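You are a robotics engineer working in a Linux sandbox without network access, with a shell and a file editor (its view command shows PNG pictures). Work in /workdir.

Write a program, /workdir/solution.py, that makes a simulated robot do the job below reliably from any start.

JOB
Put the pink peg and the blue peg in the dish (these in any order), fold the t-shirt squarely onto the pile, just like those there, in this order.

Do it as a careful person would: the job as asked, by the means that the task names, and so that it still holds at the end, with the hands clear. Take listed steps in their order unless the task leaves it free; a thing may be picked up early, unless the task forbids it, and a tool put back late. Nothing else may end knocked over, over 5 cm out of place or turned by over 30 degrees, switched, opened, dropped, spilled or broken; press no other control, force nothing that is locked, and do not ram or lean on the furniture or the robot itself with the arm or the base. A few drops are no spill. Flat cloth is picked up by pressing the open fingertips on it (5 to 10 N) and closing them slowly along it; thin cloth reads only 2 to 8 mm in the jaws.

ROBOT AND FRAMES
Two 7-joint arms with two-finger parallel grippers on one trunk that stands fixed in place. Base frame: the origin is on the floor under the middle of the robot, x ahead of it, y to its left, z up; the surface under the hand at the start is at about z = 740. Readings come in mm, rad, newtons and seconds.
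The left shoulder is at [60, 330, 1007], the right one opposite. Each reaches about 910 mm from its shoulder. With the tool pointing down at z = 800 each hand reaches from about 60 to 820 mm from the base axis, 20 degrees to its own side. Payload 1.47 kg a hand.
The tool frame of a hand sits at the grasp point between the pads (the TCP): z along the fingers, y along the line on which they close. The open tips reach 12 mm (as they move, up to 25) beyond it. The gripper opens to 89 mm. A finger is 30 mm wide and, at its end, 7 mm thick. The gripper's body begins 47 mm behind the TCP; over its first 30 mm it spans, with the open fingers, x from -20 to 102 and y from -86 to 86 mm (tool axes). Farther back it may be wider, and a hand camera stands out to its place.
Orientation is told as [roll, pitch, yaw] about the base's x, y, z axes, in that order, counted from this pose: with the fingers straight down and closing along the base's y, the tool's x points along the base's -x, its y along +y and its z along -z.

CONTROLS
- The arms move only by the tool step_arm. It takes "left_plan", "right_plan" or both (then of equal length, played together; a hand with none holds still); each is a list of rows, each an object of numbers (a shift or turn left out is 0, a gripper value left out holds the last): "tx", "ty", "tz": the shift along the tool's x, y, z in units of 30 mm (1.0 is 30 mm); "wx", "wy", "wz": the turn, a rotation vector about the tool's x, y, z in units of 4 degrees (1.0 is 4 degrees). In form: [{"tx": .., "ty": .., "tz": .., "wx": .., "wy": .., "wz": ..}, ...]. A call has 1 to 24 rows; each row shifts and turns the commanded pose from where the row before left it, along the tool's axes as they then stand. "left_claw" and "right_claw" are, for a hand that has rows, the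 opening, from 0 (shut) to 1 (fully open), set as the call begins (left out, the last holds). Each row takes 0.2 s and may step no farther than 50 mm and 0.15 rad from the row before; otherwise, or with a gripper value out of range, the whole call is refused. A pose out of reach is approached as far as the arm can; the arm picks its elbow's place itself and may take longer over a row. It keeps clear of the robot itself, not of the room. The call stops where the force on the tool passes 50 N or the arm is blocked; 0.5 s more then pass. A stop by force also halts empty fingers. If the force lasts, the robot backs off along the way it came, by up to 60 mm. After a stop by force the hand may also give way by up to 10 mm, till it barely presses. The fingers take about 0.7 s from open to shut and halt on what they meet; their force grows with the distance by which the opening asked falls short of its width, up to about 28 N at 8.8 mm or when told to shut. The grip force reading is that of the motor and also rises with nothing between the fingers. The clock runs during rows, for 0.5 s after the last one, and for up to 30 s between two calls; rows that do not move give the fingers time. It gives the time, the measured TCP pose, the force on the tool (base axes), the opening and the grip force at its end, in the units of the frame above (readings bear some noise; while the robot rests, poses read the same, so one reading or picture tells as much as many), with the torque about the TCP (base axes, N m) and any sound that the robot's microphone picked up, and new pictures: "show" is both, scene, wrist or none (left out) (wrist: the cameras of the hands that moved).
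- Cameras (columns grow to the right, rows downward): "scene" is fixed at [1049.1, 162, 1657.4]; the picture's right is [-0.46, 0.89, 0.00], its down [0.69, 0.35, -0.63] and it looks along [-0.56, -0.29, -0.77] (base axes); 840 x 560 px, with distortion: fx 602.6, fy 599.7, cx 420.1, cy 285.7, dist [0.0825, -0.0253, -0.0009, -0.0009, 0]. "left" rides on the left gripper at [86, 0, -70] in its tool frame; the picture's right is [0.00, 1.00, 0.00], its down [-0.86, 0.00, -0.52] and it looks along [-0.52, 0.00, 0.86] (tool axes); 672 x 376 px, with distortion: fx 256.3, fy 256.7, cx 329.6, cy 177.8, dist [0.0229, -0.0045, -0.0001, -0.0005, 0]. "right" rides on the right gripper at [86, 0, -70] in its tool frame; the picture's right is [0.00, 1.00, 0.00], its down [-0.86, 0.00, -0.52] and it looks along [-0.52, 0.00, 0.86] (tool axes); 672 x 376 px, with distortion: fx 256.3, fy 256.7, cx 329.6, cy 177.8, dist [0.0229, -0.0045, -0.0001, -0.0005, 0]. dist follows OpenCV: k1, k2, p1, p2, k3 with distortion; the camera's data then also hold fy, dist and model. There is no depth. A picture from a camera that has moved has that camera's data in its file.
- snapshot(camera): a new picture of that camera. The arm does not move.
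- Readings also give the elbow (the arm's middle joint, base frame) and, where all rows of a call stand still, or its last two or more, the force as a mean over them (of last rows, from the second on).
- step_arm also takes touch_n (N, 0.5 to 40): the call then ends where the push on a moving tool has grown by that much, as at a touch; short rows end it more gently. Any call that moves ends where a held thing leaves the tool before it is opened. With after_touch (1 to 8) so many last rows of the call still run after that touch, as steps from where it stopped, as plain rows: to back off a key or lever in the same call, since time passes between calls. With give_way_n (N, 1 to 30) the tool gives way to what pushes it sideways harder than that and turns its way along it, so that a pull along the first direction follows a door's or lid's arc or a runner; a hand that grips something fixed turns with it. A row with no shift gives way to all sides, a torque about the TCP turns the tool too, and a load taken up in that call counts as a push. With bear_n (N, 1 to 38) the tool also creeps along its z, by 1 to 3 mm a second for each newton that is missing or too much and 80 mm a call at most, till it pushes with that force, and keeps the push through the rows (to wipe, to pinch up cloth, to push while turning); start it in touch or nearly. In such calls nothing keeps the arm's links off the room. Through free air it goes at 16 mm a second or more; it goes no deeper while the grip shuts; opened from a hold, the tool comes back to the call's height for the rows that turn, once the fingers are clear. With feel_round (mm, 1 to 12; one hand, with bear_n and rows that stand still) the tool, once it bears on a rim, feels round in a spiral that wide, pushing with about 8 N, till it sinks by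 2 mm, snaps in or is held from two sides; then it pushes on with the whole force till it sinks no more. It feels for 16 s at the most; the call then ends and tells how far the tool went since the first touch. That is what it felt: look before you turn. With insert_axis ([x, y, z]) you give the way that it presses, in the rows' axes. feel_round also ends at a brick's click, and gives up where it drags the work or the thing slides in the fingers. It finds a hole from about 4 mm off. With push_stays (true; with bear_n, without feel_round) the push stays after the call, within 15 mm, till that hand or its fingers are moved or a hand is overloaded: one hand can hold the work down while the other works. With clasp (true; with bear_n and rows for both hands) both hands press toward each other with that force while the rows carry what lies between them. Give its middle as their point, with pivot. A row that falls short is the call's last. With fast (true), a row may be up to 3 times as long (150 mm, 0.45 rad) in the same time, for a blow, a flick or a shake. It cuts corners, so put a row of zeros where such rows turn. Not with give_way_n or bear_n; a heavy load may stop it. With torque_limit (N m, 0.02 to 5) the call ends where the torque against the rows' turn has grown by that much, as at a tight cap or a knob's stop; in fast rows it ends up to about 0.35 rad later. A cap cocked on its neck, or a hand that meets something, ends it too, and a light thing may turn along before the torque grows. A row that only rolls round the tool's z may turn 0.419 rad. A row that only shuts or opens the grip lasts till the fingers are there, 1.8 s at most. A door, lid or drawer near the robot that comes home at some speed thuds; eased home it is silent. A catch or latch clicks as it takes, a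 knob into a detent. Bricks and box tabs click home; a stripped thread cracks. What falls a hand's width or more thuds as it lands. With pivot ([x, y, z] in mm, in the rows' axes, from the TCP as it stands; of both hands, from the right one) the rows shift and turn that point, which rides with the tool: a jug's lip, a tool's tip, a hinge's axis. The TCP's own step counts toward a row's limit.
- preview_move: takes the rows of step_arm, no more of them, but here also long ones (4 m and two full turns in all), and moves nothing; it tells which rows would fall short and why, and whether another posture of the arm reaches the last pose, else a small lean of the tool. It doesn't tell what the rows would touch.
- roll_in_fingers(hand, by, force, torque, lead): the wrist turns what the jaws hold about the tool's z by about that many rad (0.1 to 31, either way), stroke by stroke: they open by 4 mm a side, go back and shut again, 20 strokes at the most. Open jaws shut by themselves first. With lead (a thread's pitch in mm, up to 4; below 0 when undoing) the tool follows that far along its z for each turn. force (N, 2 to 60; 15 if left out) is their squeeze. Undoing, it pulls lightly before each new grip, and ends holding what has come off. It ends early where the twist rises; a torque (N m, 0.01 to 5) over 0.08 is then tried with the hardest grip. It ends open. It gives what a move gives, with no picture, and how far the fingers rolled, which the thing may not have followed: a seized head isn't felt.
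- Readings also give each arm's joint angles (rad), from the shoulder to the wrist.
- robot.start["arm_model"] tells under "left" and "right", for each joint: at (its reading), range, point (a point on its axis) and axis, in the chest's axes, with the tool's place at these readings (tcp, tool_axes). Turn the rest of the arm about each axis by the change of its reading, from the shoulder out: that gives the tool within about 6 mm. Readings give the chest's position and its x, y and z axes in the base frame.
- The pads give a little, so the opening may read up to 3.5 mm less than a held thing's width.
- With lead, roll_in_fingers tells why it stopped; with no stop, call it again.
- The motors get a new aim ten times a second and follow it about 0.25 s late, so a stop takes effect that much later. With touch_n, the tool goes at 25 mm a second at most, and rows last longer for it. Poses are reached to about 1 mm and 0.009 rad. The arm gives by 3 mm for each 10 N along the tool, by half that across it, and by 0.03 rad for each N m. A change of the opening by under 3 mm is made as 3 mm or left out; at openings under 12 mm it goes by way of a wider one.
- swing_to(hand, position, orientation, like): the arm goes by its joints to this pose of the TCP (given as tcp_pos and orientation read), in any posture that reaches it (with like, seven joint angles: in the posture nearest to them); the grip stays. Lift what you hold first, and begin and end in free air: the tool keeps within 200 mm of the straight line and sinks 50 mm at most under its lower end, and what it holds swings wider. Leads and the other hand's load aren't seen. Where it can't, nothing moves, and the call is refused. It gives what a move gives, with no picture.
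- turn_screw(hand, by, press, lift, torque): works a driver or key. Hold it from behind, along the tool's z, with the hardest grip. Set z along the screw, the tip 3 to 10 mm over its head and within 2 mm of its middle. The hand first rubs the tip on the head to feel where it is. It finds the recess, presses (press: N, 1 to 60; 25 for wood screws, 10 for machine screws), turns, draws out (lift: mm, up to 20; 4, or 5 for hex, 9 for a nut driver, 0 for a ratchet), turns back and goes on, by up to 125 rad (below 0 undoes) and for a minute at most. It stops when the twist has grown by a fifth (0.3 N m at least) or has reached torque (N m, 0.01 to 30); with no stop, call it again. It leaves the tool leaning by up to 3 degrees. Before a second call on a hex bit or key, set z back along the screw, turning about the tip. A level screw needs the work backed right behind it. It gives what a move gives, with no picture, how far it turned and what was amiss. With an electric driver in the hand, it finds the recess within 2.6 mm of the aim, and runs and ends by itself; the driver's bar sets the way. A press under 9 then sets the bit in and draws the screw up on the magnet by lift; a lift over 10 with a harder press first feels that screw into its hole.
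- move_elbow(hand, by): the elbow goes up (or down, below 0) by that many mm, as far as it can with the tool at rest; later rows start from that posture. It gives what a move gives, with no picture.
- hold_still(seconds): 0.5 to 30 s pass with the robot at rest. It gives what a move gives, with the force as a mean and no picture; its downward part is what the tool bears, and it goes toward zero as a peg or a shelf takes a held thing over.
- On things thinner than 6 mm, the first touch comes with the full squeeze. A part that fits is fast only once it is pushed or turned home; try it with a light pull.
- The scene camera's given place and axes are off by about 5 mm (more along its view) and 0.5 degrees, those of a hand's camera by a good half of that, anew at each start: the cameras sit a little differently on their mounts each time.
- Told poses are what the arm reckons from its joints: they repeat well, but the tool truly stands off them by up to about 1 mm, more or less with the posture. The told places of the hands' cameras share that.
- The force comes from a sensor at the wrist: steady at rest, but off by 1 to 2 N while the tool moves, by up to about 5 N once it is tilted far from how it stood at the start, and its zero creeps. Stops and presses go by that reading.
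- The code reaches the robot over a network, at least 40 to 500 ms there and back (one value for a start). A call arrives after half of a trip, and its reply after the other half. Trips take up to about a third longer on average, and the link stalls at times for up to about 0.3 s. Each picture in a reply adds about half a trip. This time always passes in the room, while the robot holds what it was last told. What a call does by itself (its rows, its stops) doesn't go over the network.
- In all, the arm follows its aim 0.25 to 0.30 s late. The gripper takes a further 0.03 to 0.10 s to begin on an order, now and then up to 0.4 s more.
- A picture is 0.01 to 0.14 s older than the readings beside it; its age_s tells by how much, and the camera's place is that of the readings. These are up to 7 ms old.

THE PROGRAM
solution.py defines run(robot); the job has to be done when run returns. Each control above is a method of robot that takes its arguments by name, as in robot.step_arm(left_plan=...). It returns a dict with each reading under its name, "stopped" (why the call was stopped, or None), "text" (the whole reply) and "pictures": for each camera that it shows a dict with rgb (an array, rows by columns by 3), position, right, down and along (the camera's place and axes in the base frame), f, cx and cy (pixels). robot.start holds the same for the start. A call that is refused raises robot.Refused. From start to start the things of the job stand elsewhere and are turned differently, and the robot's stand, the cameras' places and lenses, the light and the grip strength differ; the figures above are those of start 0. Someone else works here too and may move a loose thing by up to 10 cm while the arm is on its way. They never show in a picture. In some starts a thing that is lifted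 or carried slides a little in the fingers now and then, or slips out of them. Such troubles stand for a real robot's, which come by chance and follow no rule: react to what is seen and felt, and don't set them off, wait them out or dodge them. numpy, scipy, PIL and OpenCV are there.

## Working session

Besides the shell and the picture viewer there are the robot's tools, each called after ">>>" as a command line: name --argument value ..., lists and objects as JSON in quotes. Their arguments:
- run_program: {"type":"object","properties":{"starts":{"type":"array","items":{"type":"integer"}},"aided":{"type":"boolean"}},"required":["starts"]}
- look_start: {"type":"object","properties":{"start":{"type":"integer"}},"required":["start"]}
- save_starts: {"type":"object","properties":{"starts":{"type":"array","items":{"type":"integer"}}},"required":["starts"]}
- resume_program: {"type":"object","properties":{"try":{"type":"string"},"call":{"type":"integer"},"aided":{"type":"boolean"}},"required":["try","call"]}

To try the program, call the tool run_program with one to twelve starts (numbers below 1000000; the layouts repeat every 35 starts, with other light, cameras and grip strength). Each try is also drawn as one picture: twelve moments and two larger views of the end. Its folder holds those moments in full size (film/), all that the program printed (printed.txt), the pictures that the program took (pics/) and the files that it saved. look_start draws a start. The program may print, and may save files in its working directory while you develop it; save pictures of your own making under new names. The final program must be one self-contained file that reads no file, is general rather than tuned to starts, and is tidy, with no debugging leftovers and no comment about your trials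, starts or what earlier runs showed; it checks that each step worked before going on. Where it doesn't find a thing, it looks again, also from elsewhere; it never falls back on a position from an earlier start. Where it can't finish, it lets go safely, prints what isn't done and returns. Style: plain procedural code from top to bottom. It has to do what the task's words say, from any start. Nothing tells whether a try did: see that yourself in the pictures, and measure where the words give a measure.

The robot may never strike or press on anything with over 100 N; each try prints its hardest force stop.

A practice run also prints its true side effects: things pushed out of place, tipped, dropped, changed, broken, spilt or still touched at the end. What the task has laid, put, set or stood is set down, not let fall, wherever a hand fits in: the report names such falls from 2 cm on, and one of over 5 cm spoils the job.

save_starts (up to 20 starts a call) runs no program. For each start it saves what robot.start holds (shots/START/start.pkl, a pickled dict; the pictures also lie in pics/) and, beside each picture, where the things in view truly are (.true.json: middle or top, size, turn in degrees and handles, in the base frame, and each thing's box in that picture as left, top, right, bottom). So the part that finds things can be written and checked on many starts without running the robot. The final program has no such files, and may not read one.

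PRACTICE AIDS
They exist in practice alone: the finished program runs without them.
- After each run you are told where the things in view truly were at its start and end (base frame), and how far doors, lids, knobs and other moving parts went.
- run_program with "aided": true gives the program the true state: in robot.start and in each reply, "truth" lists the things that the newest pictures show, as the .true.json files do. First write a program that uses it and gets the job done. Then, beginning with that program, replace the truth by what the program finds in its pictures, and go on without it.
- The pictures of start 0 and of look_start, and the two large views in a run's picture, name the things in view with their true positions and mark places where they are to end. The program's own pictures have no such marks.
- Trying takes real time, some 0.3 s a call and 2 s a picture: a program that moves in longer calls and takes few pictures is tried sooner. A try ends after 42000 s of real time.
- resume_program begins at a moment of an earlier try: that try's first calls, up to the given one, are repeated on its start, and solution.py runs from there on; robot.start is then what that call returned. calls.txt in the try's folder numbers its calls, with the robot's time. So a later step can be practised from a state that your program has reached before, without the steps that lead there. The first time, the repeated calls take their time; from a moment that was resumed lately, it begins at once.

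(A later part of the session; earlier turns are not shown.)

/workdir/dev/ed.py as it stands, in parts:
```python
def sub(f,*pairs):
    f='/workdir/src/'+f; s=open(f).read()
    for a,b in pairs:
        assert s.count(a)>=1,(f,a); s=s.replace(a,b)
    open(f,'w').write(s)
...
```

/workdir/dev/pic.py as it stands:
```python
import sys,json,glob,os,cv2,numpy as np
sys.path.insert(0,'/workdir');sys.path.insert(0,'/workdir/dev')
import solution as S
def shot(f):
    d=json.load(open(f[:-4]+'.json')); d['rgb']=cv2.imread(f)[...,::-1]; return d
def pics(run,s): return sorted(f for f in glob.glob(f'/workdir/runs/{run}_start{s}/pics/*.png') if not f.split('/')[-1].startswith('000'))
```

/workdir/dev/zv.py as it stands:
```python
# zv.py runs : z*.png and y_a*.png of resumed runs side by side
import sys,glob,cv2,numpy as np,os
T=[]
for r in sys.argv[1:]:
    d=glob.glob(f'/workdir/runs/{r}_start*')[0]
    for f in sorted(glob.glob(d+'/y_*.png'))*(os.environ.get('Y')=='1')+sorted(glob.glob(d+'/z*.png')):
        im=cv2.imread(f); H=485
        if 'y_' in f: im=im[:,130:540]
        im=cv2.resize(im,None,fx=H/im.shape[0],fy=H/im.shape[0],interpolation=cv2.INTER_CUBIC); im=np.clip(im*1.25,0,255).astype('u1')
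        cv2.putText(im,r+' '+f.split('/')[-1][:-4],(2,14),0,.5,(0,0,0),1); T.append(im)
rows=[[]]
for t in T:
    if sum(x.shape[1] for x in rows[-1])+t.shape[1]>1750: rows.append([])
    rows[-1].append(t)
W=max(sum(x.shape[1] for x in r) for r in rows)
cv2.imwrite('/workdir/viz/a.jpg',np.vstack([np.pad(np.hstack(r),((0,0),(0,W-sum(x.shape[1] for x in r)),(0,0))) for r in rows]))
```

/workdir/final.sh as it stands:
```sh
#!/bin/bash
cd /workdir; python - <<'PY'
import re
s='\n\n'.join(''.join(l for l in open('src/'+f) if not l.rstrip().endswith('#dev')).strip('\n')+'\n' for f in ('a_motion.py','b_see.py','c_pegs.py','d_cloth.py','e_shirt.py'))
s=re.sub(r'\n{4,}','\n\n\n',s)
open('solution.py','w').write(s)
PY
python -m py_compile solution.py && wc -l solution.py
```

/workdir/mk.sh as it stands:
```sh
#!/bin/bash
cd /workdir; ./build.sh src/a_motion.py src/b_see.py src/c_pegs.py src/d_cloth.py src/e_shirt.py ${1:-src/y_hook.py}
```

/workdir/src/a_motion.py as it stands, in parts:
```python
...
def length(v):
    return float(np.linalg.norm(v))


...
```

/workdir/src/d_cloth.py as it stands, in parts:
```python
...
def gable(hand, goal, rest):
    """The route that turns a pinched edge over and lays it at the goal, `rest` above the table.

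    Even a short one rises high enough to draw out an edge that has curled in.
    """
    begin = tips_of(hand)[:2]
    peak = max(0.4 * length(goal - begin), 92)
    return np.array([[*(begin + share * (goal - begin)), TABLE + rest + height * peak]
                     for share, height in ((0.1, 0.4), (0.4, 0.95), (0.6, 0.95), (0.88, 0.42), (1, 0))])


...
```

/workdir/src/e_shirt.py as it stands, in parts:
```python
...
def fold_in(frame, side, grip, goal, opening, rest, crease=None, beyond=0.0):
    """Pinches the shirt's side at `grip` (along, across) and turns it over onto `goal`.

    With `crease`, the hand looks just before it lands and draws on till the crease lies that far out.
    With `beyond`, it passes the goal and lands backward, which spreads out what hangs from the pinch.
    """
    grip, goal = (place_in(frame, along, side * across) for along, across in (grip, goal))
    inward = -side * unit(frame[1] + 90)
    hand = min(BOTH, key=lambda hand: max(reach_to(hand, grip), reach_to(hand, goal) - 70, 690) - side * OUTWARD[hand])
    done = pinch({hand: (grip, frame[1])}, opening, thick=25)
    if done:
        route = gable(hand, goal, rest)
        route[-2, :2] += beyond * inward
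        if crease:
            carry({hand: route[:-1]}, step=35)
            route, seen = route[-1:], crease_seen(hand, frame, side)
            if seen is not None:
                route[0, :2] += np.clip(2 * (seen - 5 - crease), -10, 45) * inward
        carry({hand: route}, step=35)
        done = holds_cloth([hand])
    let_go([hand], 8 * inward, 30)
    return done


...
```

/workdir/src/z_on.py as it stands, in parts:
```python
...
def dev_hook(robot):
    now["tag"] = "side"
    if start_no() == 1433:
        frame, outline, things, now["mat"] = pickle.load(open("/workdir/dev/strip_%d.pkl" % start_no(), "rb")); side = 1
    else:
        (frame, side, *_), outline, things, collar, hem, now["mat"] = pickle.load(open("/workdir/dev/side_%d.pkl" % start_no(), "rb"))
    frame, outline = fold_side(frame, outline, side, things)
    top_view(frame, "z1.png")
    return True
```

>>> resume_program --try "061_start1419" --call 113

```text
start 1419: the program ran to its end; ended at 238 s after 12 calls; force stops 0; side effects: none; picture: runs/076_start1419/film.png
truly, at the start (base frame, mm): pink peg middle [332.0, 116.0, 754.0], turned -17.0 degrees; line dish top [557.0, 101.0, 744.0], turned -79.0 degrees; blue peg middle [353.0, 183.0, 754.0], turned -17.0 degrees; red t-shirt middle [711.0, -599.0, 772.0], its own corners (two of the hem, then the upper outer ends) [[634.0, -584.0, 741.0], [706.0, -594.0, 741.0], [735.0, -707.0, 741.0], [677.0, -511.0, 741.0]], the middle of its top edge [787.0, -642.0, 745.0], 21% lying open; dish middle [557.0, 101.0, 760.0], turned -79.0 degrees; wooden mat middle [343.0, 149.0, 743.0], turned -17.0 degrees; folded yellow t-shirt middle [411.0, -578.0, 771.0], turned -71.0 degrees; folded blue t-shirt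 middle [420.0, -568.0, 750.0], turned -74.0 degrees
truly, at the end (base frame, mm): pink peg middle [540.0, 97.0, 752.0], turned -79.0 degrees; line dish top [557.0, 101.0, 744.0], turned -79.0 degrees; blue peg middle [569.0, 103.0, 752.0], turned -79.0 degrees; red t-shirt middle [478.0, -147.0, 746.0], its own corners (two of the hem, then the upper outer ends) [[677.0, 23.0, 742.0], [682.0, -149.0, 752.0], [407.0, -243.0, 764.0], [375.0, -12.0, 753.0]], the middle of its top edge [289.0, -211.0, 742.0], 73% lying open
```

```bash
cd /workdir && rm -f viz/a.jpg && python dev/zv.py 073 075 069 076
```

```text
(no output)
```

View /workdir/viz/a.jpg

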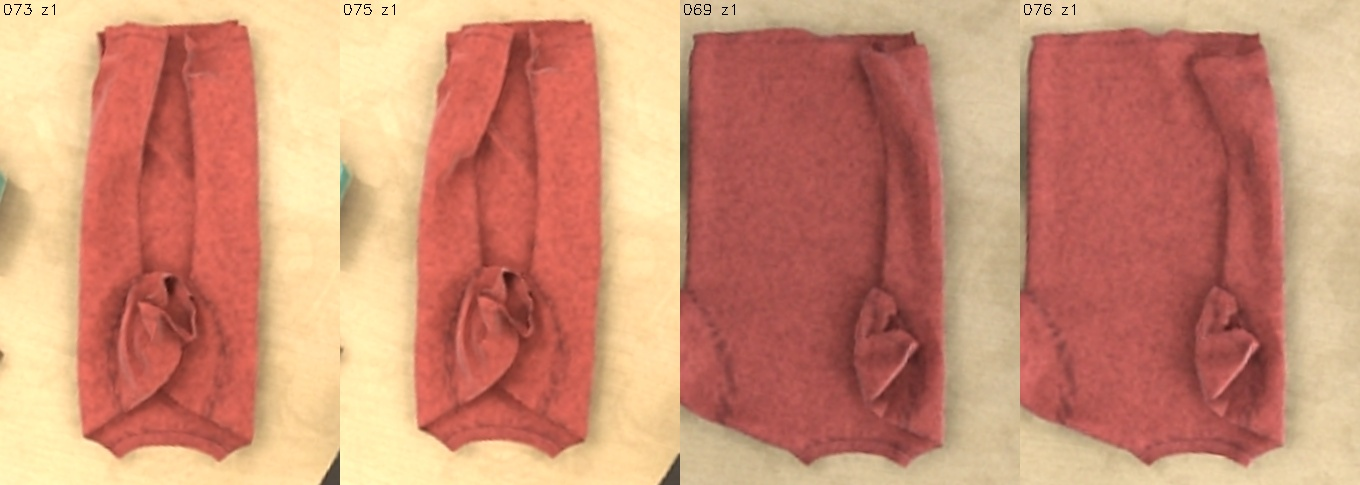

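```bash
cd /workdir && PYTHONPATH=dev python - <<'E'
from ed import *
sub('e_shirt.py',('route[-2, :2] += beyond * inward','route[-3:-1, :2] += beyond * inward'))
sub('d_cloth.py',('length(goal - begin), 92)','length(goal - begin), 85)'))
E
./mk.sh src/z_on.py
```

```text
built
```

>>> resume_program --try "071_start1433" --call 139

```text
start 1433: the program ran to its end; ended at 235 s after 12 calls; force stops 0; side effects: none; picture: runs/077_start1433/film.png
truly, at the start (base frame, mm): pink peg middle [279.0, 323.0, 754.0], turned -116.0 degrees; line dish top [490.0, 335.0, 744.0], turned -95.0 degrees; blue peg middle [342.0, 293.0, 754.0], turned -116.0 degrees; red t-shirt middle [730.0, -404.0, 772.0], its own corners (two of the hem, then the upper outer ends) [[654.0, -425.0, 741.0], [723.0, -402.0, 741.0], [799.0, -490.0, 741.0], [660.0, -340.0, 741.0]], the middle of its top edge [817.0, -408.0, 745.0], 20% lying open; folded yellow t-shirt middle [375.0, -276.0, 771.0], turned -110.0 degrees; folded blue t-shirt middle [384.0, -272.0, 750.0], turned -113.0 degrees; wooden mat middle [311.0, 308.0, 743.0], turned -116.0 degrees; dish middle [490.0, 335.0, 760.0], turned -95.0 degrees
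truly, at the end (base frame, mm): pink peg middle [468.0, 338.0, 752.0], turned -96.0 degrees; line dish top [487.0, 335.0, 744.0], turned -95.0 degrees; blue peg middle [498.0, 335.0, 752.0], turned -97.0 degrees; red t-shirt middle [498.0, 85.0, 748.0], its own corners (two of the hem, then the upper outer ends) [[705.0, 145.0, 755.0], [697.0, 109.0, 759.0], [400.0, 76.0, 750.0], [429.0, 63.0, 757.0]], the middle of its top edge [308.0, 28.0, 742.0], 51% lying open
```

>>> resume_program --try "061_start1419" --call 113

```text
start 1419: the program ran to its end; ended at 239 s after 12 calls; force stops 0; side effects: none; picture: runs/078_start1419/film.png
truly, at the start (base frame, mm): pink peg middle [332.0, 116.0, 754.0], turned -17.0 degrees; line dish top [557.0, 101.0, 744.0], turned -79.0 degrees; blue peg middle [353.0, 183.0, 754.0], turned -17.0 degrees; red t-shirt middle [711.0, -599.0, 772.0], its own corners (two of the hem, then the upper outer ends) [[634.0, -584.0, 741.0], [706.0, -594.0, 741.0], [735.0, -707.0, 741.0], [677.0, -511.0, 741.0]], the middle of its top edge [787.0, -642.0, 745.0], 21% lying open; dish middle [557.0, 101.0, 760.0], turned -79.0 degrees; wooden mat middle [343.0, 149.0, 743.0], turned -17.0 degrees; folded yellow t-shirt middle [411.0, -578.0, 771.0], turned -71.0 degrees; folded blue t-shirt middle [420.0, -568.0, 750.0], turned -74.0 degrees
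truly, at the end (base frame, mm): pink peg middle [540.0, 97.0, 752.0], turned -79.0 degrees; line dish top [557.0, 101.0, 744.0], turned -79.0 degrees; blue peg middle [569.0, 103.0, 752.0], turned -79.0 degrees; red t-shirt middle [477.0, -147.0, 746.0], its own corners (two of the hem, then the upper outer ends) [[676.0, 23.0, 742.0], [681.0, -147.0, 752.0], [406.0, -243.0, 764.0], [375.0, -12.0, 753.0]], the middle of its top edge [289.0, -211.0, 742.0], 73% lying open
```

```bash
cd /workdir && sed -i 's/if start_no() == 1433:/if False:/' src/z_on.py && ./mk.sh src/z_on.py
```

```text
built
```

>>> resume_program --try "061_start1433" --call 114

```text
start 1433: the program ran to its end; ended at 199 s after 12 calls; force stops 0; side effects: none; picture: runs/079_start1433/film.png
truly, at the start (base frame, mm): pink peg middle [279.0, 323.0, 754.0], turned -116.0 degrees; line dish top [490.0, 335.0, 744.0], turned -95.0 degrees; blue peg middle [342.0, 293.0, 754.0], turned -116.0 degrees; red t-shirt middle [730.0, -404.0, 772.0], its own corners (two of the hem, then the upper outer ends) [[654.0, -425.0, 741.0], [723.0, -402.0, 741.0], [799.0, -490.0, 741.0], [660.0, -340.0, 741.0]], the middle of its top edge [817.0, -408.0, 745.0], 20% lying open; folded yellow t-shirt middle [375.0, -276.0, 771.0], turned -110.0 degrees; folded blue t-shirt middle [384.0, -272.0, 750.0], turned -113.0 degrees; wooden mat middle [311.0, 308.0, 743.0], turned -116.0 degrees; dish middle [490.0, 335.0, 760.0], turned -95.0 degrees
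truly, at the end (base frame, mm): pink peg middle [468.0, 338.0, 752.0], turned -96.0 degrees; line dish top [487.0, 335.0, 744.0], turned -95.0 degrees; blue peg middle [498.0, 335.0, 752.0], turned -97.0 degrees; red t-shirt middle [483.0, 105.0, 746.0], its own corners (two of the hem, then the upper outer ends) [[653.0, 290.0, 753.0], [700.0, 110.0, 757.0], [392.0, 70.0, 752.0], [369.0, 227.0, 754.0]], the middle of its top edge [302.0, 21.0, 742.0], 72% lying open
```

```bash
cd /workdir && rm -f viz/a.jpg && python dev/zv.py 077 078 079 070
```

```text
(no output)
```

View /workdir/viz/a.jpg

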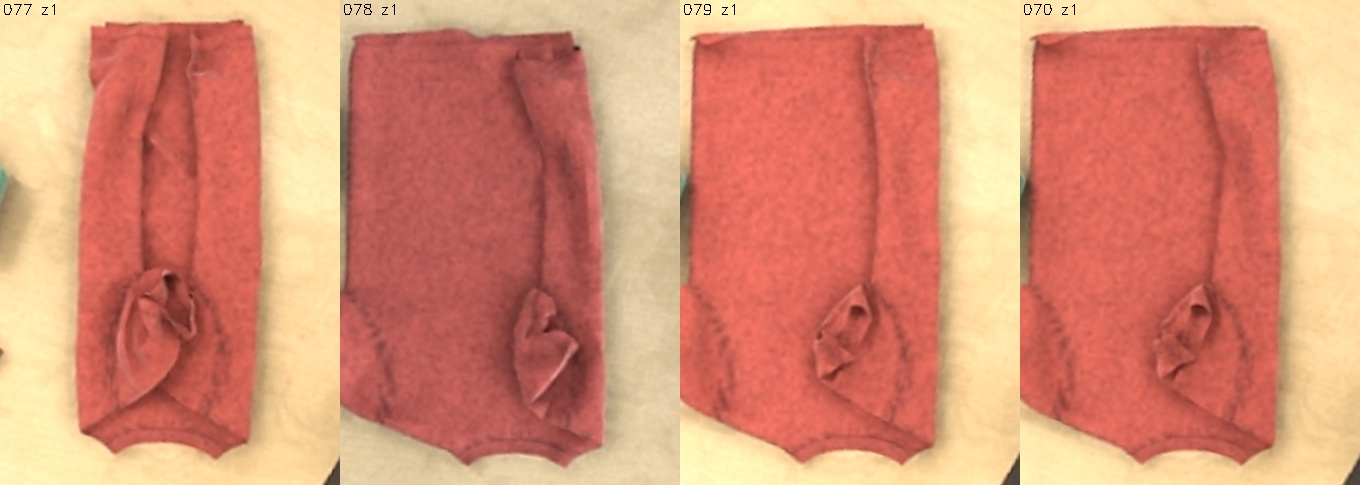

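```bash
cd /workdir
./final.sh && grep -n "dev\b\|note(\|dump(" solution.py; awk 'length>120' solution.py; sed -n '/^def fold_in(/,/^def turn_hem_over/p' solution.py
```

```text
1118 solution.py
def fold_in(frame, side, grip, goal, opening, rest, crease=None, beyond=0.0):
    """Pinches the shirt's side at `grip` (along, across) and turns it over onto `goal`.

    With `crease`, the hand looks just before it lands and draws on till the crease lies that far out.
    With `beyond`, it passes the goal and lands backward, which spreads out what hangs from the pinch.
    """
    grip, goal = (place_in(frame, along, side * across) for along, across in (grip, goal))
    inward = -side * unit(frame[1] + 90)
    hand = min(BOTH, key=lambda hand: max(reach_to(hand, grip), reach_to(hand, goal) - 70, 690) - side * OUTWARD[hand])
    done = pinch({hand: (grip, frame[1])}, opening, thick=25)
    if done:
        route = gable(hand, goal, rest)
        route[-3:-1, :2] += beyond * inward
        if crease:
            carry({hand: route[:-1]}, step=35)
            route, seen = route[-1:], crease_seen(hand, frame, side)
            if seen is not None:
                route[0, :2] += np.clip(2 * (seen - 5 - crease), -10, 45) * inward
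        carry({hand: route}, step=35)
        done = holds_cloth([hand])
    let_go([hand], 8 * inward, 30)
    return done


def side_grip(frame, outline, side, alongs, inset, things):
    """The outermost place (along, across) inside that side's edge where the fingers are clear of the things."""
    edge = np.convolve(side_edge(frame, outline, side, alongs), np.ones(5) / 5, "valid")
    places = [(along, out - inset - extra) for along, out in zip(alongs[2:], edge) for extra in range(0, 60, 4)]
    room = lambda place: min(gap_to(thing, place_in(frame, place[0], side * place[1])) for thing in things)
    return np.array(max(places, key=lambda place: place[1] + 3 * min(0, room(place) - 45)))


def fold_side(frame, outline, side, things):
    """Folds a side onto the back, the sleeve and then the hem's corner. Gives the new frame and outline, or None."""
    collar, hem = ends_of(frame, outline)
    by_sleeve, by_hem = np.arange(collar + 80, collar + 165, 4), np.arange(hem - 90, hem - 8, 4)
    stations, misses, hem_done = np.linspace(-30, 180, 15), 0, False
    for _ in range(5):
        inset, opening = (8, 24) if misses == 0 else (12, 34)
        if side_edge(frame, outline, side, by_sleeve).max() > 125:
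            grip = side_grip(frame, outline, side, by_sleeve, inset, things)
            goal = grip[0], 2 * (CREASE + 5 - 3 * side) - grip[1] + opening / 2
            done = fold_in(frame, side, grip, goal, opening, 20, CREASE)
        elif not hem_done or side_edge(frame, outline, side, by_hem).max() > 112:
            grip = side_grip(frame, outline, side, by_hem, inset - 3, things)
            loose = np.clip(HEM_GRIP - grip[1], 0, 45)
            goal = hem - 18, HEM_GOAL + loose + opening / 2
            done = hem_done = fold_in(frame, side, grip, goal, opening, 11, beyond=1.3 * loose)
        else:
            return frame, outline
        misses = 0 if done else misses + 1
        before, outline = outline, find_shirt(frame[0])
        if outline is None:
            break
        moved = side_edge(frame, outline, -side, stations) - side_edge(frame, before, -side, stations)
        frame = shifted(frame, stations, -side * moved)
    return None


def turn_hem_over(frame, outline, inset):
```

>>> run_program --starts '[1437,1444,1451,1458,1459,1468,1454,1449,1467,1462,1440,1464]'

```text
start 1437: the program ran to its end; ended at 330 s after 194 calls; force stops 0; side effects: none; picture: runs/080_start1437/film.png
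truly, at the start (base frame, mm): pink peg middle [363.0, 238.0, 754.0], turned 170.0 degrees; line dish top [559.0, 244.0, 744.0], turned -65.0 degrees; blue peg middle [350.0, 170.0, 754.0], turned 170.0 degrees; red t-shirt middle [706.0, -469.0, 772.0], its own corners (two of the hem, then the upper outer ends) [[628.0, -483.0, 741.0], [699.0, -466.0, 741.0], [767.0, -561.0, 741.0], [643.0, -399.0, 741.0]], the middle of its top edge [792.0, -482.0, 745.0], 21% lying open; wooden mat middle [357.0, 204.0, 743.0], turned 170.0 degrees; folded yellow t-shirt middle [340.0, -440.0, 771.0], turned -93.0 degrees; folded blue t-shirt middle [350.0, -441.0, 750.0], turned -96.0 degrees; dish middle [559.0, 244.0, 760.0], turned -65.0 degrees
truly, at the end (base frame, mm): pink peg middle [538.0, 231.0, 752.0], turned 116.0 degrees; line dish top [555.0, 242.0, 744.0], turned -65.0 degrees; blue peg middle [564.0, 245.0, 752.0], turned 115.0 degrees; red t-shirt middle [331.0, -444.0, 796.0], its own corners (two of the hem, then the upper outer ends) [[408.0, -400.0, 788.0], [416.0, -475.0, 790.0], [370.0, -524.0, 790.0], [328.0, -427.0, 793.0]], the middle of its top edge [450.0, -457.0, 783.0], 28% lying open; folded yellow t-shirt middle [340.0, -440.0, 771.0], turned -93.0 degrees; folded blue t-shirt middle [350.0, -441.0, 750.0], turned -96.0 degrees

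start 1444: the program ran to its end; ended at 335 s after 186 calls; force stops 0; side effects: none; picture: runs/080_start1444/film.png
truly, at the start (base frame, mm): pink peg middle [340.0, 196.0, 754.0], turned 135.0 degrees; line dish top [536.0, 128.0, 744.0], turned -94.0 degrees; blue peg middle [291.0, 146.0, 754.0], turned 135.0 degrees; red t-shirt middle [628.0, -569.0, 772.0], its own corners (two of the hem, then the upper outer ends) [[549.0, -576.0, 741.0], [621.0, -566.0, 741.0], [679.0, -667.0, 741.0], [572.0, -494.0, 741.0]], the middle of its top edge [712.0, -590.0, 745.0], 21% lying open; dish middle [536.0, 128.0, 760.0], turned -94.0 degrees; folded yellow t-shirt middle [386.0, -486.0, 771.0], turned -95.0 degrees; folded blue t-shirt middle [395.0, -488.0, 750.0], turned -98.0 degrees; wooden mat middle [316.0, 171.0, 743.0], turned 135.0 degrees
truly, at the end (base frame, mm): pink peg middle [520.0, 128.0, 752.0], turned 86.0 degrees; line dish top [535.0, 128.0, 744.0], turned -94.0 degrees; blue peg middle [547.0, 125.0, 752.0], turned 88.0 degrees; red t-shirt middle [376.0, -485.0, 798.0], its own corners (two of the hem, then the upper outer ends) [[455.0, -457.0, 786.0], [426.0, -504.0, 786.0], [386.0, -555.0, 802.0], [393.0, -451.0, 807.0]], the middle of its top edge [493.0, -496.0, 783.0], 28% lying open; folded yellow t-shirt middle [386.0, -486.0, 771.0], turned -95.0 degrees; folded blue t-shirt middle [395.0, -488.0, 750.0], turned -98.0 degrees

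start 1451: the program ran to its end; ended at 337 s after 189 calls; force stops 0; side effects: none; picture: runs/080_start1451/film.png
truly, at the start (base frame, mm): pink peg middle [335.0, 284.0, 754.0], turned 29.0 degrees; line dish top [489.0, 312.0, 744.0], turned -82.0 degrees; blue peg middle [301.0, 345.0, 754.0], turned 29.0 degrees; red t-shirt middle [682.0, -352.0, 772.0], its own corners (two of the hem, then the upper outer ends) [[605.0, -332.0, 741.0], [676.0, -347.0, 741.0], [698.0, -461.0, 741.0], [653.0, -262.0, 741.0]], the middle of its top edge [755.0, -399.0, 745.0], 21% lying open; folded yellow t-shirt middle [361.0, -294.0, 771.0], turned -85.0 degrees; folded blue t-shirt middle [373.0, -286.0, 750.0], turned -87.0 degrees; wooden mat middle [318.0, 314.0, 743.0], turned 29.0 degrees; dish middle [489.0, 312.0, 760.0], turned -82.0 degrees
truly, at the end (base frame, mm): pink peg middle [474.0, 306.0, 752.0], turned -82.0 degrees; line dish top [489.0, 312.0, 744.0], turned -82.0 degrees; blue peg middle [502.0, 311.0, 752.0], turned -82.0 degrees; red t-shirt middle [350.0, -296.0, 798.0], its own corners (two of the hem, then the upper outer ends) [[431.0, -261.0, 790.0], [448.0, -323.0, 796.0], [382.0, -343.0, 790.0], [338.0, -277.0, 802.0]], the middle of its top edge [461.0, -282.0, 783.0], 26% lying open

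start 1458: the program ran to its end; ended at 326 s after 194 calls; force stops 0; side effects: none; picture: runs/080_start1458/film.png
truly, at the start (base frame, mm): pink peg middle [290.0, 409.0, 754.0], turned -162.0 degrees; line dish top [544.0, 271.0, 744.0], turned -106.0 degrees; blue peg middle [312.0, 343.0, 754.0], turned -162.0 degrees; red t-shirt middle [712.0, -413.0, 772.0], its own corners (two of the hem, then the upper outer ends) [[636.0, -390.0, 741.0], [707.0, -407.0, 741.0], [724.0, -523.0, 741.0], [688.0, -322.0, 741.0]], the middle of its top edge [783.0, -464.0, 745.0], 20% lying open; folded yellow t-shirt middle [353.0, -319.0, 771.0], turned -96.0 degrees; folded blue t-shirt middle [363.0, -322.0, 750.0], turned -99.0 degrees; dish middle [544.0, 271.0, 760.0], turned -106.0 degrees; wooden mat middle [301.0, 376.0, 743.0], turned -162.0 degrees
truly, at the end (base frame, mm): pink peg middle [530.0, 277.0, 752.0], turned -106.0 degrees; line dish top [544.0, 271.0, 744.0], turned -106.0 degrees; blue peg middle [558.0, 267.0, 752.0], turned -108.0 degrees; red t-shirt middle [346.0, -321.0, 797.0], its own corners (two of the hem, then the upper outer ends) [[434.0, -287.0, 784.0], [422.0, -382.0, 787.0], [358.0, -301.0, 811.0], [351.0, -313.0, 790.0]], the middle of its top edge [469.0, -329.0, 781.0], 28% lying open; wooden mat middle [301.0, 376.0, 743.0], turned -162.0 degrees; folded yellow t-shirt middle [353.0, -319.0, 771.0], turned -96.0 degrees

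start 1459: the program ran to its end; ended at 382 s after 187 calls; force stops 0; side effects: none; picture: runs/080_start1459/film.png
truly, at the start (base frame, mm): pink peg middle [267.0, 218.0, 754.0], turned -89.0 degrees; line dish top [457.0, 294.0, 744.0], turned 96.0 degrees; blue peg middle [337.0, 219.0, 754.0], turned -89.0 degrees; red t-shirt middle [687.0, -444.0, 772.0], its own corners (two of the hem, then the upper outer ends) [[608.0, -452.0, 741.0], [680.0, -441.0, 741.0], [740.0, -541.0, 741.0], [629.0, -369.0, 741.0]], the middle of its top edge [771.0, -464.0, 745.0], 21% lying open; folded yellow t-shirt middle [364.0, -353.0, 771.0], turned -80.0 degrees; folded blue t-shirt middle [375.0, -341.0, 750.0], turned -83.0 degrees; wooden mat middle [302.0, 219.0, 743.0], turned -89.0 degrees; dish middle [457.0, 294.0, 760.0], turned 96.0 degrees
truly, at the end (base frame, mm): pink peg middle [437.0, 291.0, 752.0], turned -84.0 degrees; line dish top [455.0, 294.0, 744.0], turned 96.0 degrees; blue peg middle [467.0, 293.0, 752.0], turned -84.0 degrees; red t-shirt middle [346.0, -355.0, 796.0], its own corners (two of the hem, then the upper outer ends) [[444.0, -311.0, 793.0], [465.0, -455.0, 780.0], [373.0, -344.0, 808.0], [343.0, -326.0, 793.0]], the middle of its top edge [456.0, -323.0, 792.0], 28% lying open; folded yellow t-shirt middle [364.0, -353.0, 771.0], turned -80.0 degrees; folded blue t-shirt middle [375.0, -341.0, 750.0], turned -83.0 degrees

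start 1468: the program ran to its end; ended at 331 s after 189 calls; force stops 1, the hardest at 50 N; side effects: none; picture: runs/080_start1468/film.png
truly, at the start (base frame, mm): pink peg middle [279.0, 323.0, 754.0], turned -116.0 degrees; line dish top [490.0, 334.0, 744.0], turned -95.0 degrees; blue peg middle [343.0, 293.0, 754.0], turned -116.0 degrees; red t-shirt middle [730.0, -404.0, 772.0], its own corners (two of the hem, then the upper outer ends) [[654.0, -425.0, 741.0], [723.0, -402.0, 741.0], [799.0, -490.0, 741.0], [660.0, -341.0, 741.0]], the middle of its top edge [817.0, -409.0, 745.0], 20% lying open; dish middle [490.0, 334.0, 760.0], turned -95.0 degrees; folded yellow t-shirt middle [375.0, -276.0, 771.0], turned -110.0 degrees; folded blue t-shirt middle [384.0, -272.0, 750.0], turned -113.0 degrees; wooden mat middle [311.0, 308.0, 743.0], turned -116.0 degrees
truly, at the end (base frame, mm): pink peg middle [469.0, 339.0, 752.0], turned -96.0 degrees; line dish top [488.0, 335.0, 744.0], turned -95.0 degrees; blue peg middle [498.0, 333.0, 752.0], turned -96.0 degrees; red t-shirt middle [373.0, -278.0, 796.0], its own corners (two of the hem, then the upper outer ends) [[470.0, -277.0, 792.0], [433.0, -352.0, 788.0], [376.0, -347.0, 797.0], [414.0, -285.0, 786.0]], the middle of its top edge [485.0, -324.0, 782.0], 29% lying open; dish middle [488.0, 335.0, 760.0], turned -95.0 degrees

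start 1454: the program ran to its end; ended at 455 s after 223 calls; force stops 0; side effects: none; picture: runs/080_start1454/film.png
truly, at the start (base frame, mm): pink peg middle [332.0, 116.0, 754.0], turned -17.0 degrees; line dish top [557.0, 101.0, 744.0], turned -79.0 degrees; blue peg middle [353.0, 183.0, 754.0], turned -17.0 degrees; red t-shirt middle [711.0, -599.0, 772.0], its own corners (two of the hem, then the upper outer ends) [[634.0, -584.0, 741.0], [706.0, -594.0, 741.0], [735.0, -707.0, 741.0], [677.0, -511.0, 741.0]], the middle of its top edge [787.0, -642.0, 745.0], 21% lying open; wooden mat middle [343.0, 149.0, 743.0], turned -17.0 degrees; dish middle [557.0, 101.0, 760.0], turned -79.0 degrees; folded yellow t-shirt middle [411.0, -578.0, 771.0], turned -71.0 degrees; folded blue t-shirt middle [420.0, -568.0, 750.0], turned -74.0 degrees
truly, at the end (base frame, mm): pink peg middle [540.0, 93.0, 752.0], turned -79.0 degrees; line dish top [555.0, 101.0, 744.0], turned -79.0 degrees; blue peg middle [571.0, 100.0, 752.0], turned -79.0 degrees; red t-shirt middle [393.0, -580.0, 798.0], its own corners (two of the hem, then the upper outer ends) [[459.0, -500.0, 788.0], [492.0, -591.0, 788.0], [437.0, -655.0, 794.0], [383.0, -550.0, 797.0]], the middle of its top edge [507.0, -551.0, 783.0], 26% lying open; folded yellow t-shirt middle [403.0, -572.0, 771.0], turned -72.0 degrees; folded blue t-shirt middle [413.0, -566.0, 750.0], turned -71.0 degrees

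start 1449: the program ran to its end; ended at 427 s after 209 calls; force stops 0; side effects: none; picture: runs/080_start1449/film.png
truly, at the start (base frame, mm): pink peg middle [273.0, 164.0, 754.0], turned -114.0 degrees; line dish top [486.0, 82.0, 744.0], turned -98.0 degrees; blue peg middle [337.0, 135.0, 754.0], turned -114.0 degrees; red t-shirt middle [720.0, -598.0, 772.0], its own corners (two of the hem, then the upper outer ends) [[642.0, -616.0, 741.0], [712.0, -596.0, 741.0], [785.0, -687.0, 741.0], [653.0, -531.0, 741.0]], the middle of its top edge [806.0, -607.0, 745.0], 21% lying open; dish middle [486.0, 82.0, 760.0], turned -98.0 degrees; wooden mat middle [305.0, 150.0, 743.0], turned -114.0 degrees; folded yellow t-shirt middle [352.0, -591.0, 771.0], turned -103.0 degrees; folded blue t-shirt middle [362.0, -592.0, 750.0], turned -105.0 degrees
truly, at the end (base frame, mm): pink peg middle [465.0, 85.0, 752.0], turned -98.0 degrees; line dish top [483.0, 83.0, 744.0], turned -98.0 degrees; blue peg middle [493.0, 80.0, 752.0], turned -98.0 degrees; red t-shirt middle [339.0, -581.0, 796.0], its own corners (two of the hem, then the upper outer ends) [[411.0, -554.0, 790.0], [404.0, -619.0, 785.0], [395.0, -665.0, 794.0], [348.0, -551.0, 798.0]], the middle of its top edge [461.0, -610.0, 782.0], 29% lying open; folded yellow t-shirt middle [348.0, -585.0, 771.0], turned -103.0 degrees; folded blue t-shirt middle [358.0, -590.0, 750.0], turned -102.0 degrees

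start 1467: the program ran to its end; ended at 344 s after 189 calls; force stops 0; side effects: none; picture: runs/080_start1467/film.png
truly, at the start (base frame, mm): pink peg middle [347.0, 149.0, 754.0], turned -83.0 degrees; line dish top [561.0, 186.0, 744.0], turned -79.0 degrees; blue peg middle [416.0, 158.0, 754.0], turned -83.0 degrees; red t-shirt middle [755.0, -572.0, 772.0], its own corners (two of the hem, then the upper outer ends) [[676.0, -569.0, 741.0], [749.0, -567.0, 741.0], [795.0, -675.0, 741.0], [708.0, -490.0, 741.0]], the middle of its top edge [836.0, -602.0, 745.0], 21% lying open; folded yellow t-shirt middle [435.0, -405.0, 771.0], turned -92.0 degrees; folded blue t-shirt middle [445.0, -404.0, 750.0], turned -95.0 degrees; wooden mat middle [381.0, 154.0, 743.0], turned -83.0 degrees; dish middle [561.0, 186.0, 760.0], turned -79.0 degrees
truly, at the end (base frame, mm): pink peg middle [545.0, 183.0, 752.0], turned -80.0 degrees; line dish top [560.0, 186.0, 744.0], turned -79.0 degrees; blue peg middle [575.0, 188.0, 752.0], turned -77.0 degrees; red t-shirt middle [425.0, -410.0, 797.0], its own corners (two of the hem, then the upper outer ends) [[500.0, -377.0, 787.0], [505.0, -466.0, 790.0], [441.0, -482.0, 797.0], [436.0, -393.0, 799.0]], the middle of its top edge [543.0, -416.0, 783.0], 28% lying open; folded yellow t-shirt middle [435.0, -405.0, 771.0], turned -92.0 degrees; folded blue t-shirt middle [445.0, -404.0, 750.0], turned -95.0 degrees

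start 1462: the program ran to its end; ended at 407 s after 210 calls; force stops 0; side effects: none; picture: runs/080_start1462/film.png
truly, at the start (base frame, mm): pink peg middle [310.0, 332.0, 754.0], turned -44.0 degrees; line dish top [511.0, 389.0, 744.0], turned -93.0 degrees; blue peg middle [358.0, 383.0, 754.0], turned -44.0 degrees; red t-shirt middle [634.0, -376.0, 772.0], its own corners (two of the hem, then the upper outer ends) [[554.0, -377.0, 741.0], [627.0, -372.0, 741.0], [679.0, -476.0, 741.0], [582.0, -296.0, 741.0]], the middle of its top edge [716.0, -402.0, 745.0], 20% lying open; wooden mat middle [334.0, 357.0, 743.0], turned -44.0 degrees; dish middle [511.0, 389.0, 760.0], turned -93.0 degrees; folded yellow t-shirt middle [349.0, -295.0, 771.0], turned -97.0 degrees; folded blue t-shirt middle [359.0, -298.0, 750.0], turned -99.0 degrees
truly, at the end (base frame, mm): pink peg middle [495.0, 391.0, 752.0], turned 87.0 degrees; line dish top [511.0, 389.0, 744.0], turned -93.0 degrees; blue peg middle [526.0, 391.0, 752.0], turned 86.0 degrees; red t-shirt middle [344.0, -291.0, 797.0], its own corners (two of the hem, then the upper outer ends) [[429.0, -263.0, 787.0], [399.0, -325.0, 789.0], [361.0, -368.0, 797.0], [358.0, -278.0, 790.0]], the middle of its top edge [466.0, -306.0, 781.0], 29% lying open; dish middle [511.0, 389.0, 760.0], turned -93.0 degrees; wooden mat middle [334.0, 357.0, 743.0], turned -44.0 degrees

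start 1440: the program ran to its end; ended at 329 s after 190 calls; force stops 0; side effects: none; picture: runs/080_start1440/film.png
truly, at the start (base frame, mm): pink peg middle [375.0, 213.0, 754.0], turned 64.0 degrees; line dish top [553.0, 301.0, 744.0], turned -69.0 degrees; blue peg middle [312.0, 243.0, 754.0], turned 64.0 degrees; red t-shirt middle [731.0, -472.0, 772.0], its own corners (two of the hem, then the upper outer ends) [[652.0, -478.0, 741.0], [724.0, -469.0, 741.0], [781.0, -571.0, 741.0], [676.0, -396.0, 741.0]], the middle of its top edge [815.0, -494.0, 745.0], 20% lying open; wooden mat middle [344.0, 228.0, 743.0], turned 64.0 degrees; folded yellow t-shirt middle [403.0, -331.0, 771.0], turned -87.0 degrees; dish middle [553.0, 301.0, 760.0], turned -69.0 degrees; folded blue t-shirt middle [415.0, -325.0, 750.0], turned -89.0 degrees
truly, at the end (base frame, mm): pink peg middle [540.0, 295.0, 752.0], turned -70.0 degrees; line dish top [554.0, 301.0, 744.0], turned -69.0 degrees; blue peg middle [569.0, 307.0, 752.0], turned -68.0 degrees; red t-shirt middle [398.0, -334.0, 798.0], its own corners (two of the hem, then the upper outer ends) [[460.0, -264.0, 792.0], [468.0, -352.0, 800.0], [455.0, -419.0, 783.0], [415.0, -340.0, 804.0]], the middle of its top edge [522.0, -322.0, 778.0], 28% lying open; folded yellow t-shirt middle [403.0, -331.0, 771.0], turned -87.0 degrees; folded blue t-shirt middle [415.0, -325.0, 750.0], turned -89.0 degrees

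start 1464: the program ran to its end; ended at 375 s after 199 calls; force stops 0; side effects: none; picture: runs/080_start1464/film.png
truly, at the start (base frame, mm): pink peg middle [355.0, 514.0, 754.0], turned -20.0 degrees; line dish top [608.0, 588.0, 744.0], turned -93.0 degrees; blue peg middle [380.0, 580.0, 754.0], turned -20.0 degrees; red t-shirt middle [727.0, -136.0, 772.0], its own corners (two of the hem, then the upper outer ends) [[656.0, -172.0, 741.0], [719.0, -136.0, 741.0], [811.0, -207.0, 741.0], [646.0, -87.0, 741.0]], the middle of its top edge [813.0, -124.0, 745.0], 21% lying open; folded yellow t-shirt middle [431.0, 7.0, 771.0], turned -60.0 degrees; folded blue t-shirt middle [437.0, 12.0, 750.0], turned -63.0 degrees; wooden mat middle [368.0, 547.0, 743.0], turned -20.0 degrees; dish middle [608.0, 588.0, 760.0], turned -93.0 degrees
truly, at the end (base frame, mm): pink peg middle [588.0, 592.0, 752.0], turned 88.0 degrees; line dish top [605.0, 588.0, 744.0], turned -93.0 degrees; blue peg middle [617.0, 592.0, 752.0], turned 88.0 degrees; red t-shirt middle [417.0, 2.0, 798.0], its own corners (two of the hem, then the upper outer ends) [[469.0, 79.0, 787.0], [502.0, 14.0, 788.0], [434.0, -47.0, 791.0], [414.0, 13.0, 795.0]], the middle of its top edge [520.0, 59.0, 783.0], 25% lying open; wooden mat middle [368.0, 547.0, 743.0], turned -20.0 degrees; dish middle [605.0, 588.0, 760.0], turned -93.0 degrees
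```

```bash
cd /workdir && for d in runs/080_start*; do echo -n "$d: "; cat $d/printed.txt | tr '\n' ' '; echo; done; rm -f viz/a.jpg; python dev/meas.py 080 1437:340:-440:-93 1444:386:-486:-95 1451:361:-294:-85 1458:353:-319:-96 1459:364:-353:-80 1468:375:-276:-110 1454:403:-572:-72 1449:348:-585:-103 1467:435:-405:-92 1462:349:-295:-97 1440:403:-331:-87 1464:431:7:-60; grep -n -i "stop" runs/080_start1468/calls.txt | grep -v "changed by" | cut -c1-250 | head
```

```text
runs/080_start1437: 
runs/080_start1440: 
runs/080_start1444: 
runs/080_start1449: 
runs/080_start1451: 
runs/080_start1454: 
runs/080_start1458: 
runs/080_start1459: 
runs/080_start1462: 
runs/080_start1464: 
runs/080_start1467: 
runs/080_start1468: 
1437 side 1 near -113 far 116 right -98 left 95  size 229x194  worst edge 3 bulge 10 L [89 88 91 94 95 94 91 86 83 82] R [93 95 97 97 97 97 96 95 94 91]
1444 side -1 near -109 far 120 right -92 left 102  size 230x195  worst edge 8 bulge 8 L [ 90  94  93  93  97  99 100 102 102 101] R [92 91 91 89 89 88 88 88 82 79]
1451 side -1 near -110 far 117 right -94 left 92  size 228x187  worst edge 3 bulge 6 L [84 87 89 89 89 90 92 90 88 87] R [92 93 93 89 88 86 90 90 89 83]
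1458 side -1 near -106 far 127 right -98 left 92  size 234x190  worst edge 12 bulge 7 L [85 89 87 88 88 88 90 92 90 86] R [91 97 97 97 95 95 95 95 90 84]
1459 side -1 near -123 far 106 right -110 left 102  size 229x213  worst edge 15 bulge 4 L [ 94  95  96  96  97  99 100 100 102  98] R [ 81  85  91  94  98 101 102 104 108 106]
1468 side -1 near -108 far 126 right -98 left 91  size 234x190  worst edge 11 bulge 8 L [81 87 88 87 88 89 90 90 91 89] R [93 96 97 98 98 98 97 98 96 91]
1454 side 1 near -117 far 110 right -92 left 91  size 228x183  worst edge 3 bulge 9 L [86 84 87 90 89 87 82 82 78 76] R [91 87 88 87 89 91 90 87 83 78]
1449 side 1 near -116 far 120 right -83 left 104  size 237x187  worst edge 11 bulge 7 L [ 98  99  99  98 100 103 103 104 102  98] R [80 82 81 82 83 82 81 81 80 76]
1467 side -1 near -113 far 117 right -98 left 91  size 230x189  worst edge 3 bulge 10 L [89 90 91 89 90 91 90 90 89 87] R [88 89 91 92 91 96 98 97 92 86]
1462 side -1 near -109 far 119 right -89 left 103  size 229x193  worst edge 9 bulge 7 L [ 96  98  99  99 100 100 103 103 103 100] R [89 87 88 88 87 88 88 86 83 79]
1440 side -1 near -112 far 126 right -98 left 97  size 238x196  worst edge 11 bulge 8 L [84 87 90 91 91 92 93 94 95 94] R [96 97 96 93 90 91 90 91 84 79]
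1464 side -1 near -116 far 117 right -86 left 98  size 233x185  worst edge 7 bulge 10 L [89 89 91 92 93 94 96 98 96 94] R [83 84 81 79 77 79 77 79 72 65]
```

View /workdir/viz/a.jpg

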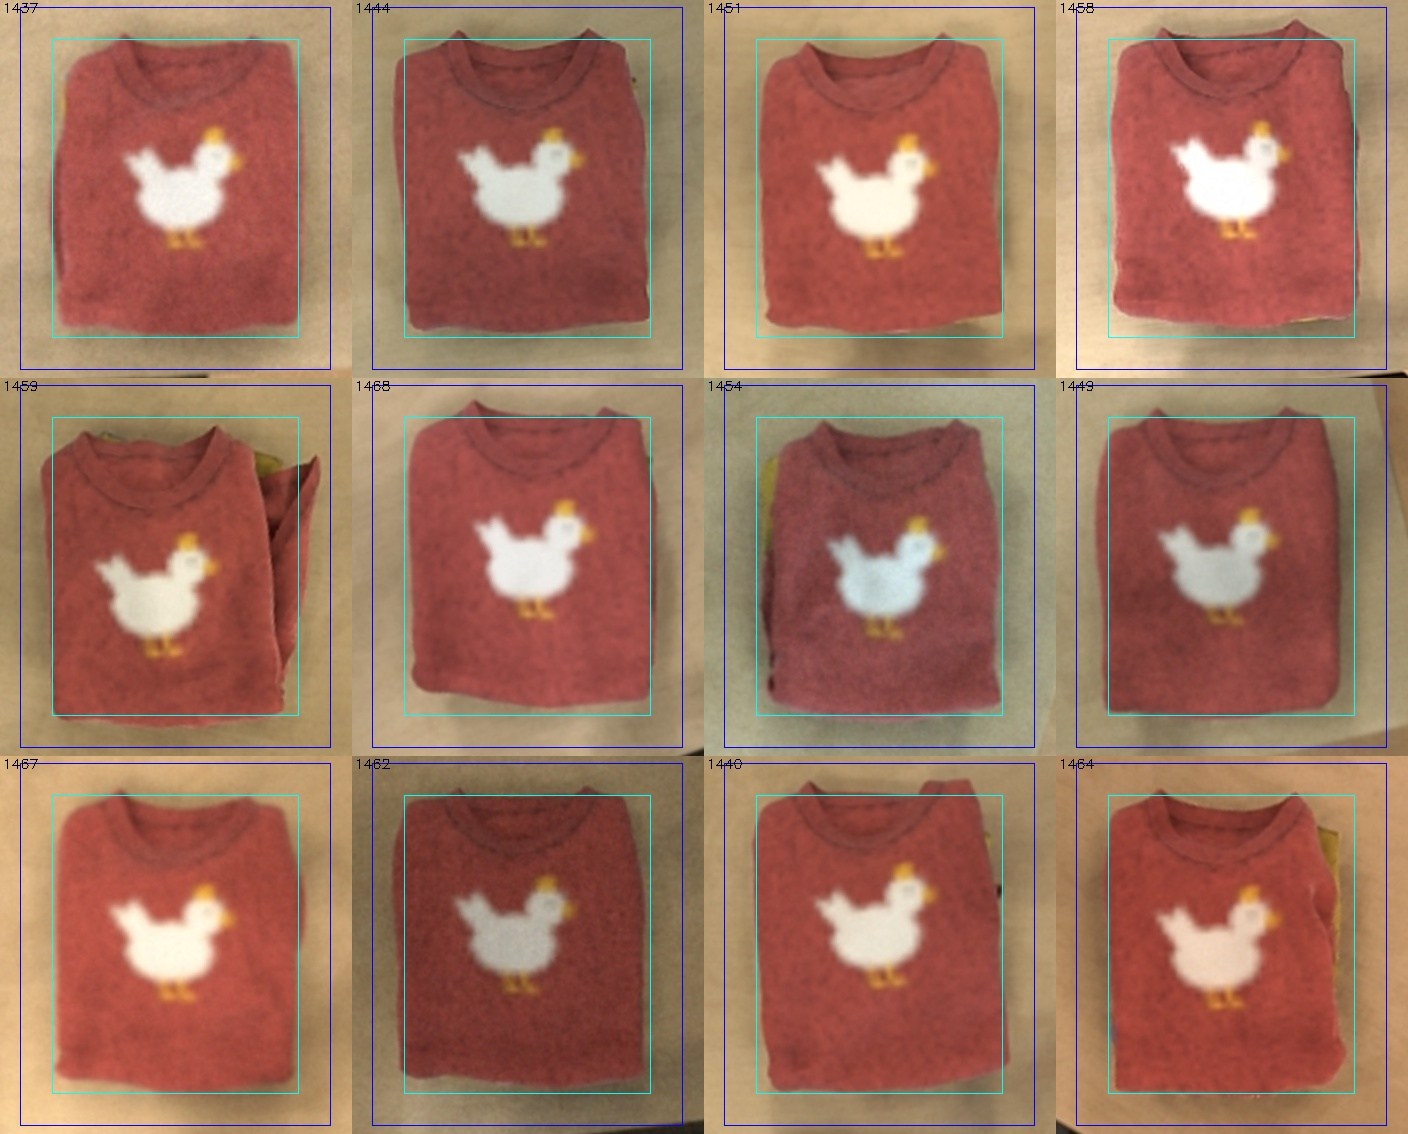

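```bash
cd /workdir && rm -f viz/a.jpg; python dev/stages.py 080 8 1459 1464 1468; python dev/stages.py 061 8 1424 >/dev/null; cp viz/a.jpg viz/b.jpg; python dev/stages.py 080 8 1459 1464 1468; python -c "
import cv2,numpy as np
a,b=cv2.imread('viz/a.jpg'),cv2.imread('viz/b.jpg'); cv2.imwrite('viz/a.jpg',np.vstack([a,b]))"; grep -n -i "50\b" runs/080_start1468/calls.txt | cut -c1-250 | head; sed -n 1,12p runs/080_start1468/calls.txt | cut -c1-200
```

```text
50:50 60.2 s snapshot
94:94 150.1 s step_arm
147:147 250.1 s step_arm
150:150 253.5 s snapshot
1 3.7 s swing_to
2 7.2 s swing_to
3 7.3 s snapshot
4 7.5 s snapshot
5 8.8 s step_arm
6 10.8 s swing_to
7 10.9 s snapshot
8 12.3 s step_arm
9 14.2 s step_arm
10 15.0 s step_arm
11 16.0 s step_arm
12 17.2 s step_arm
```

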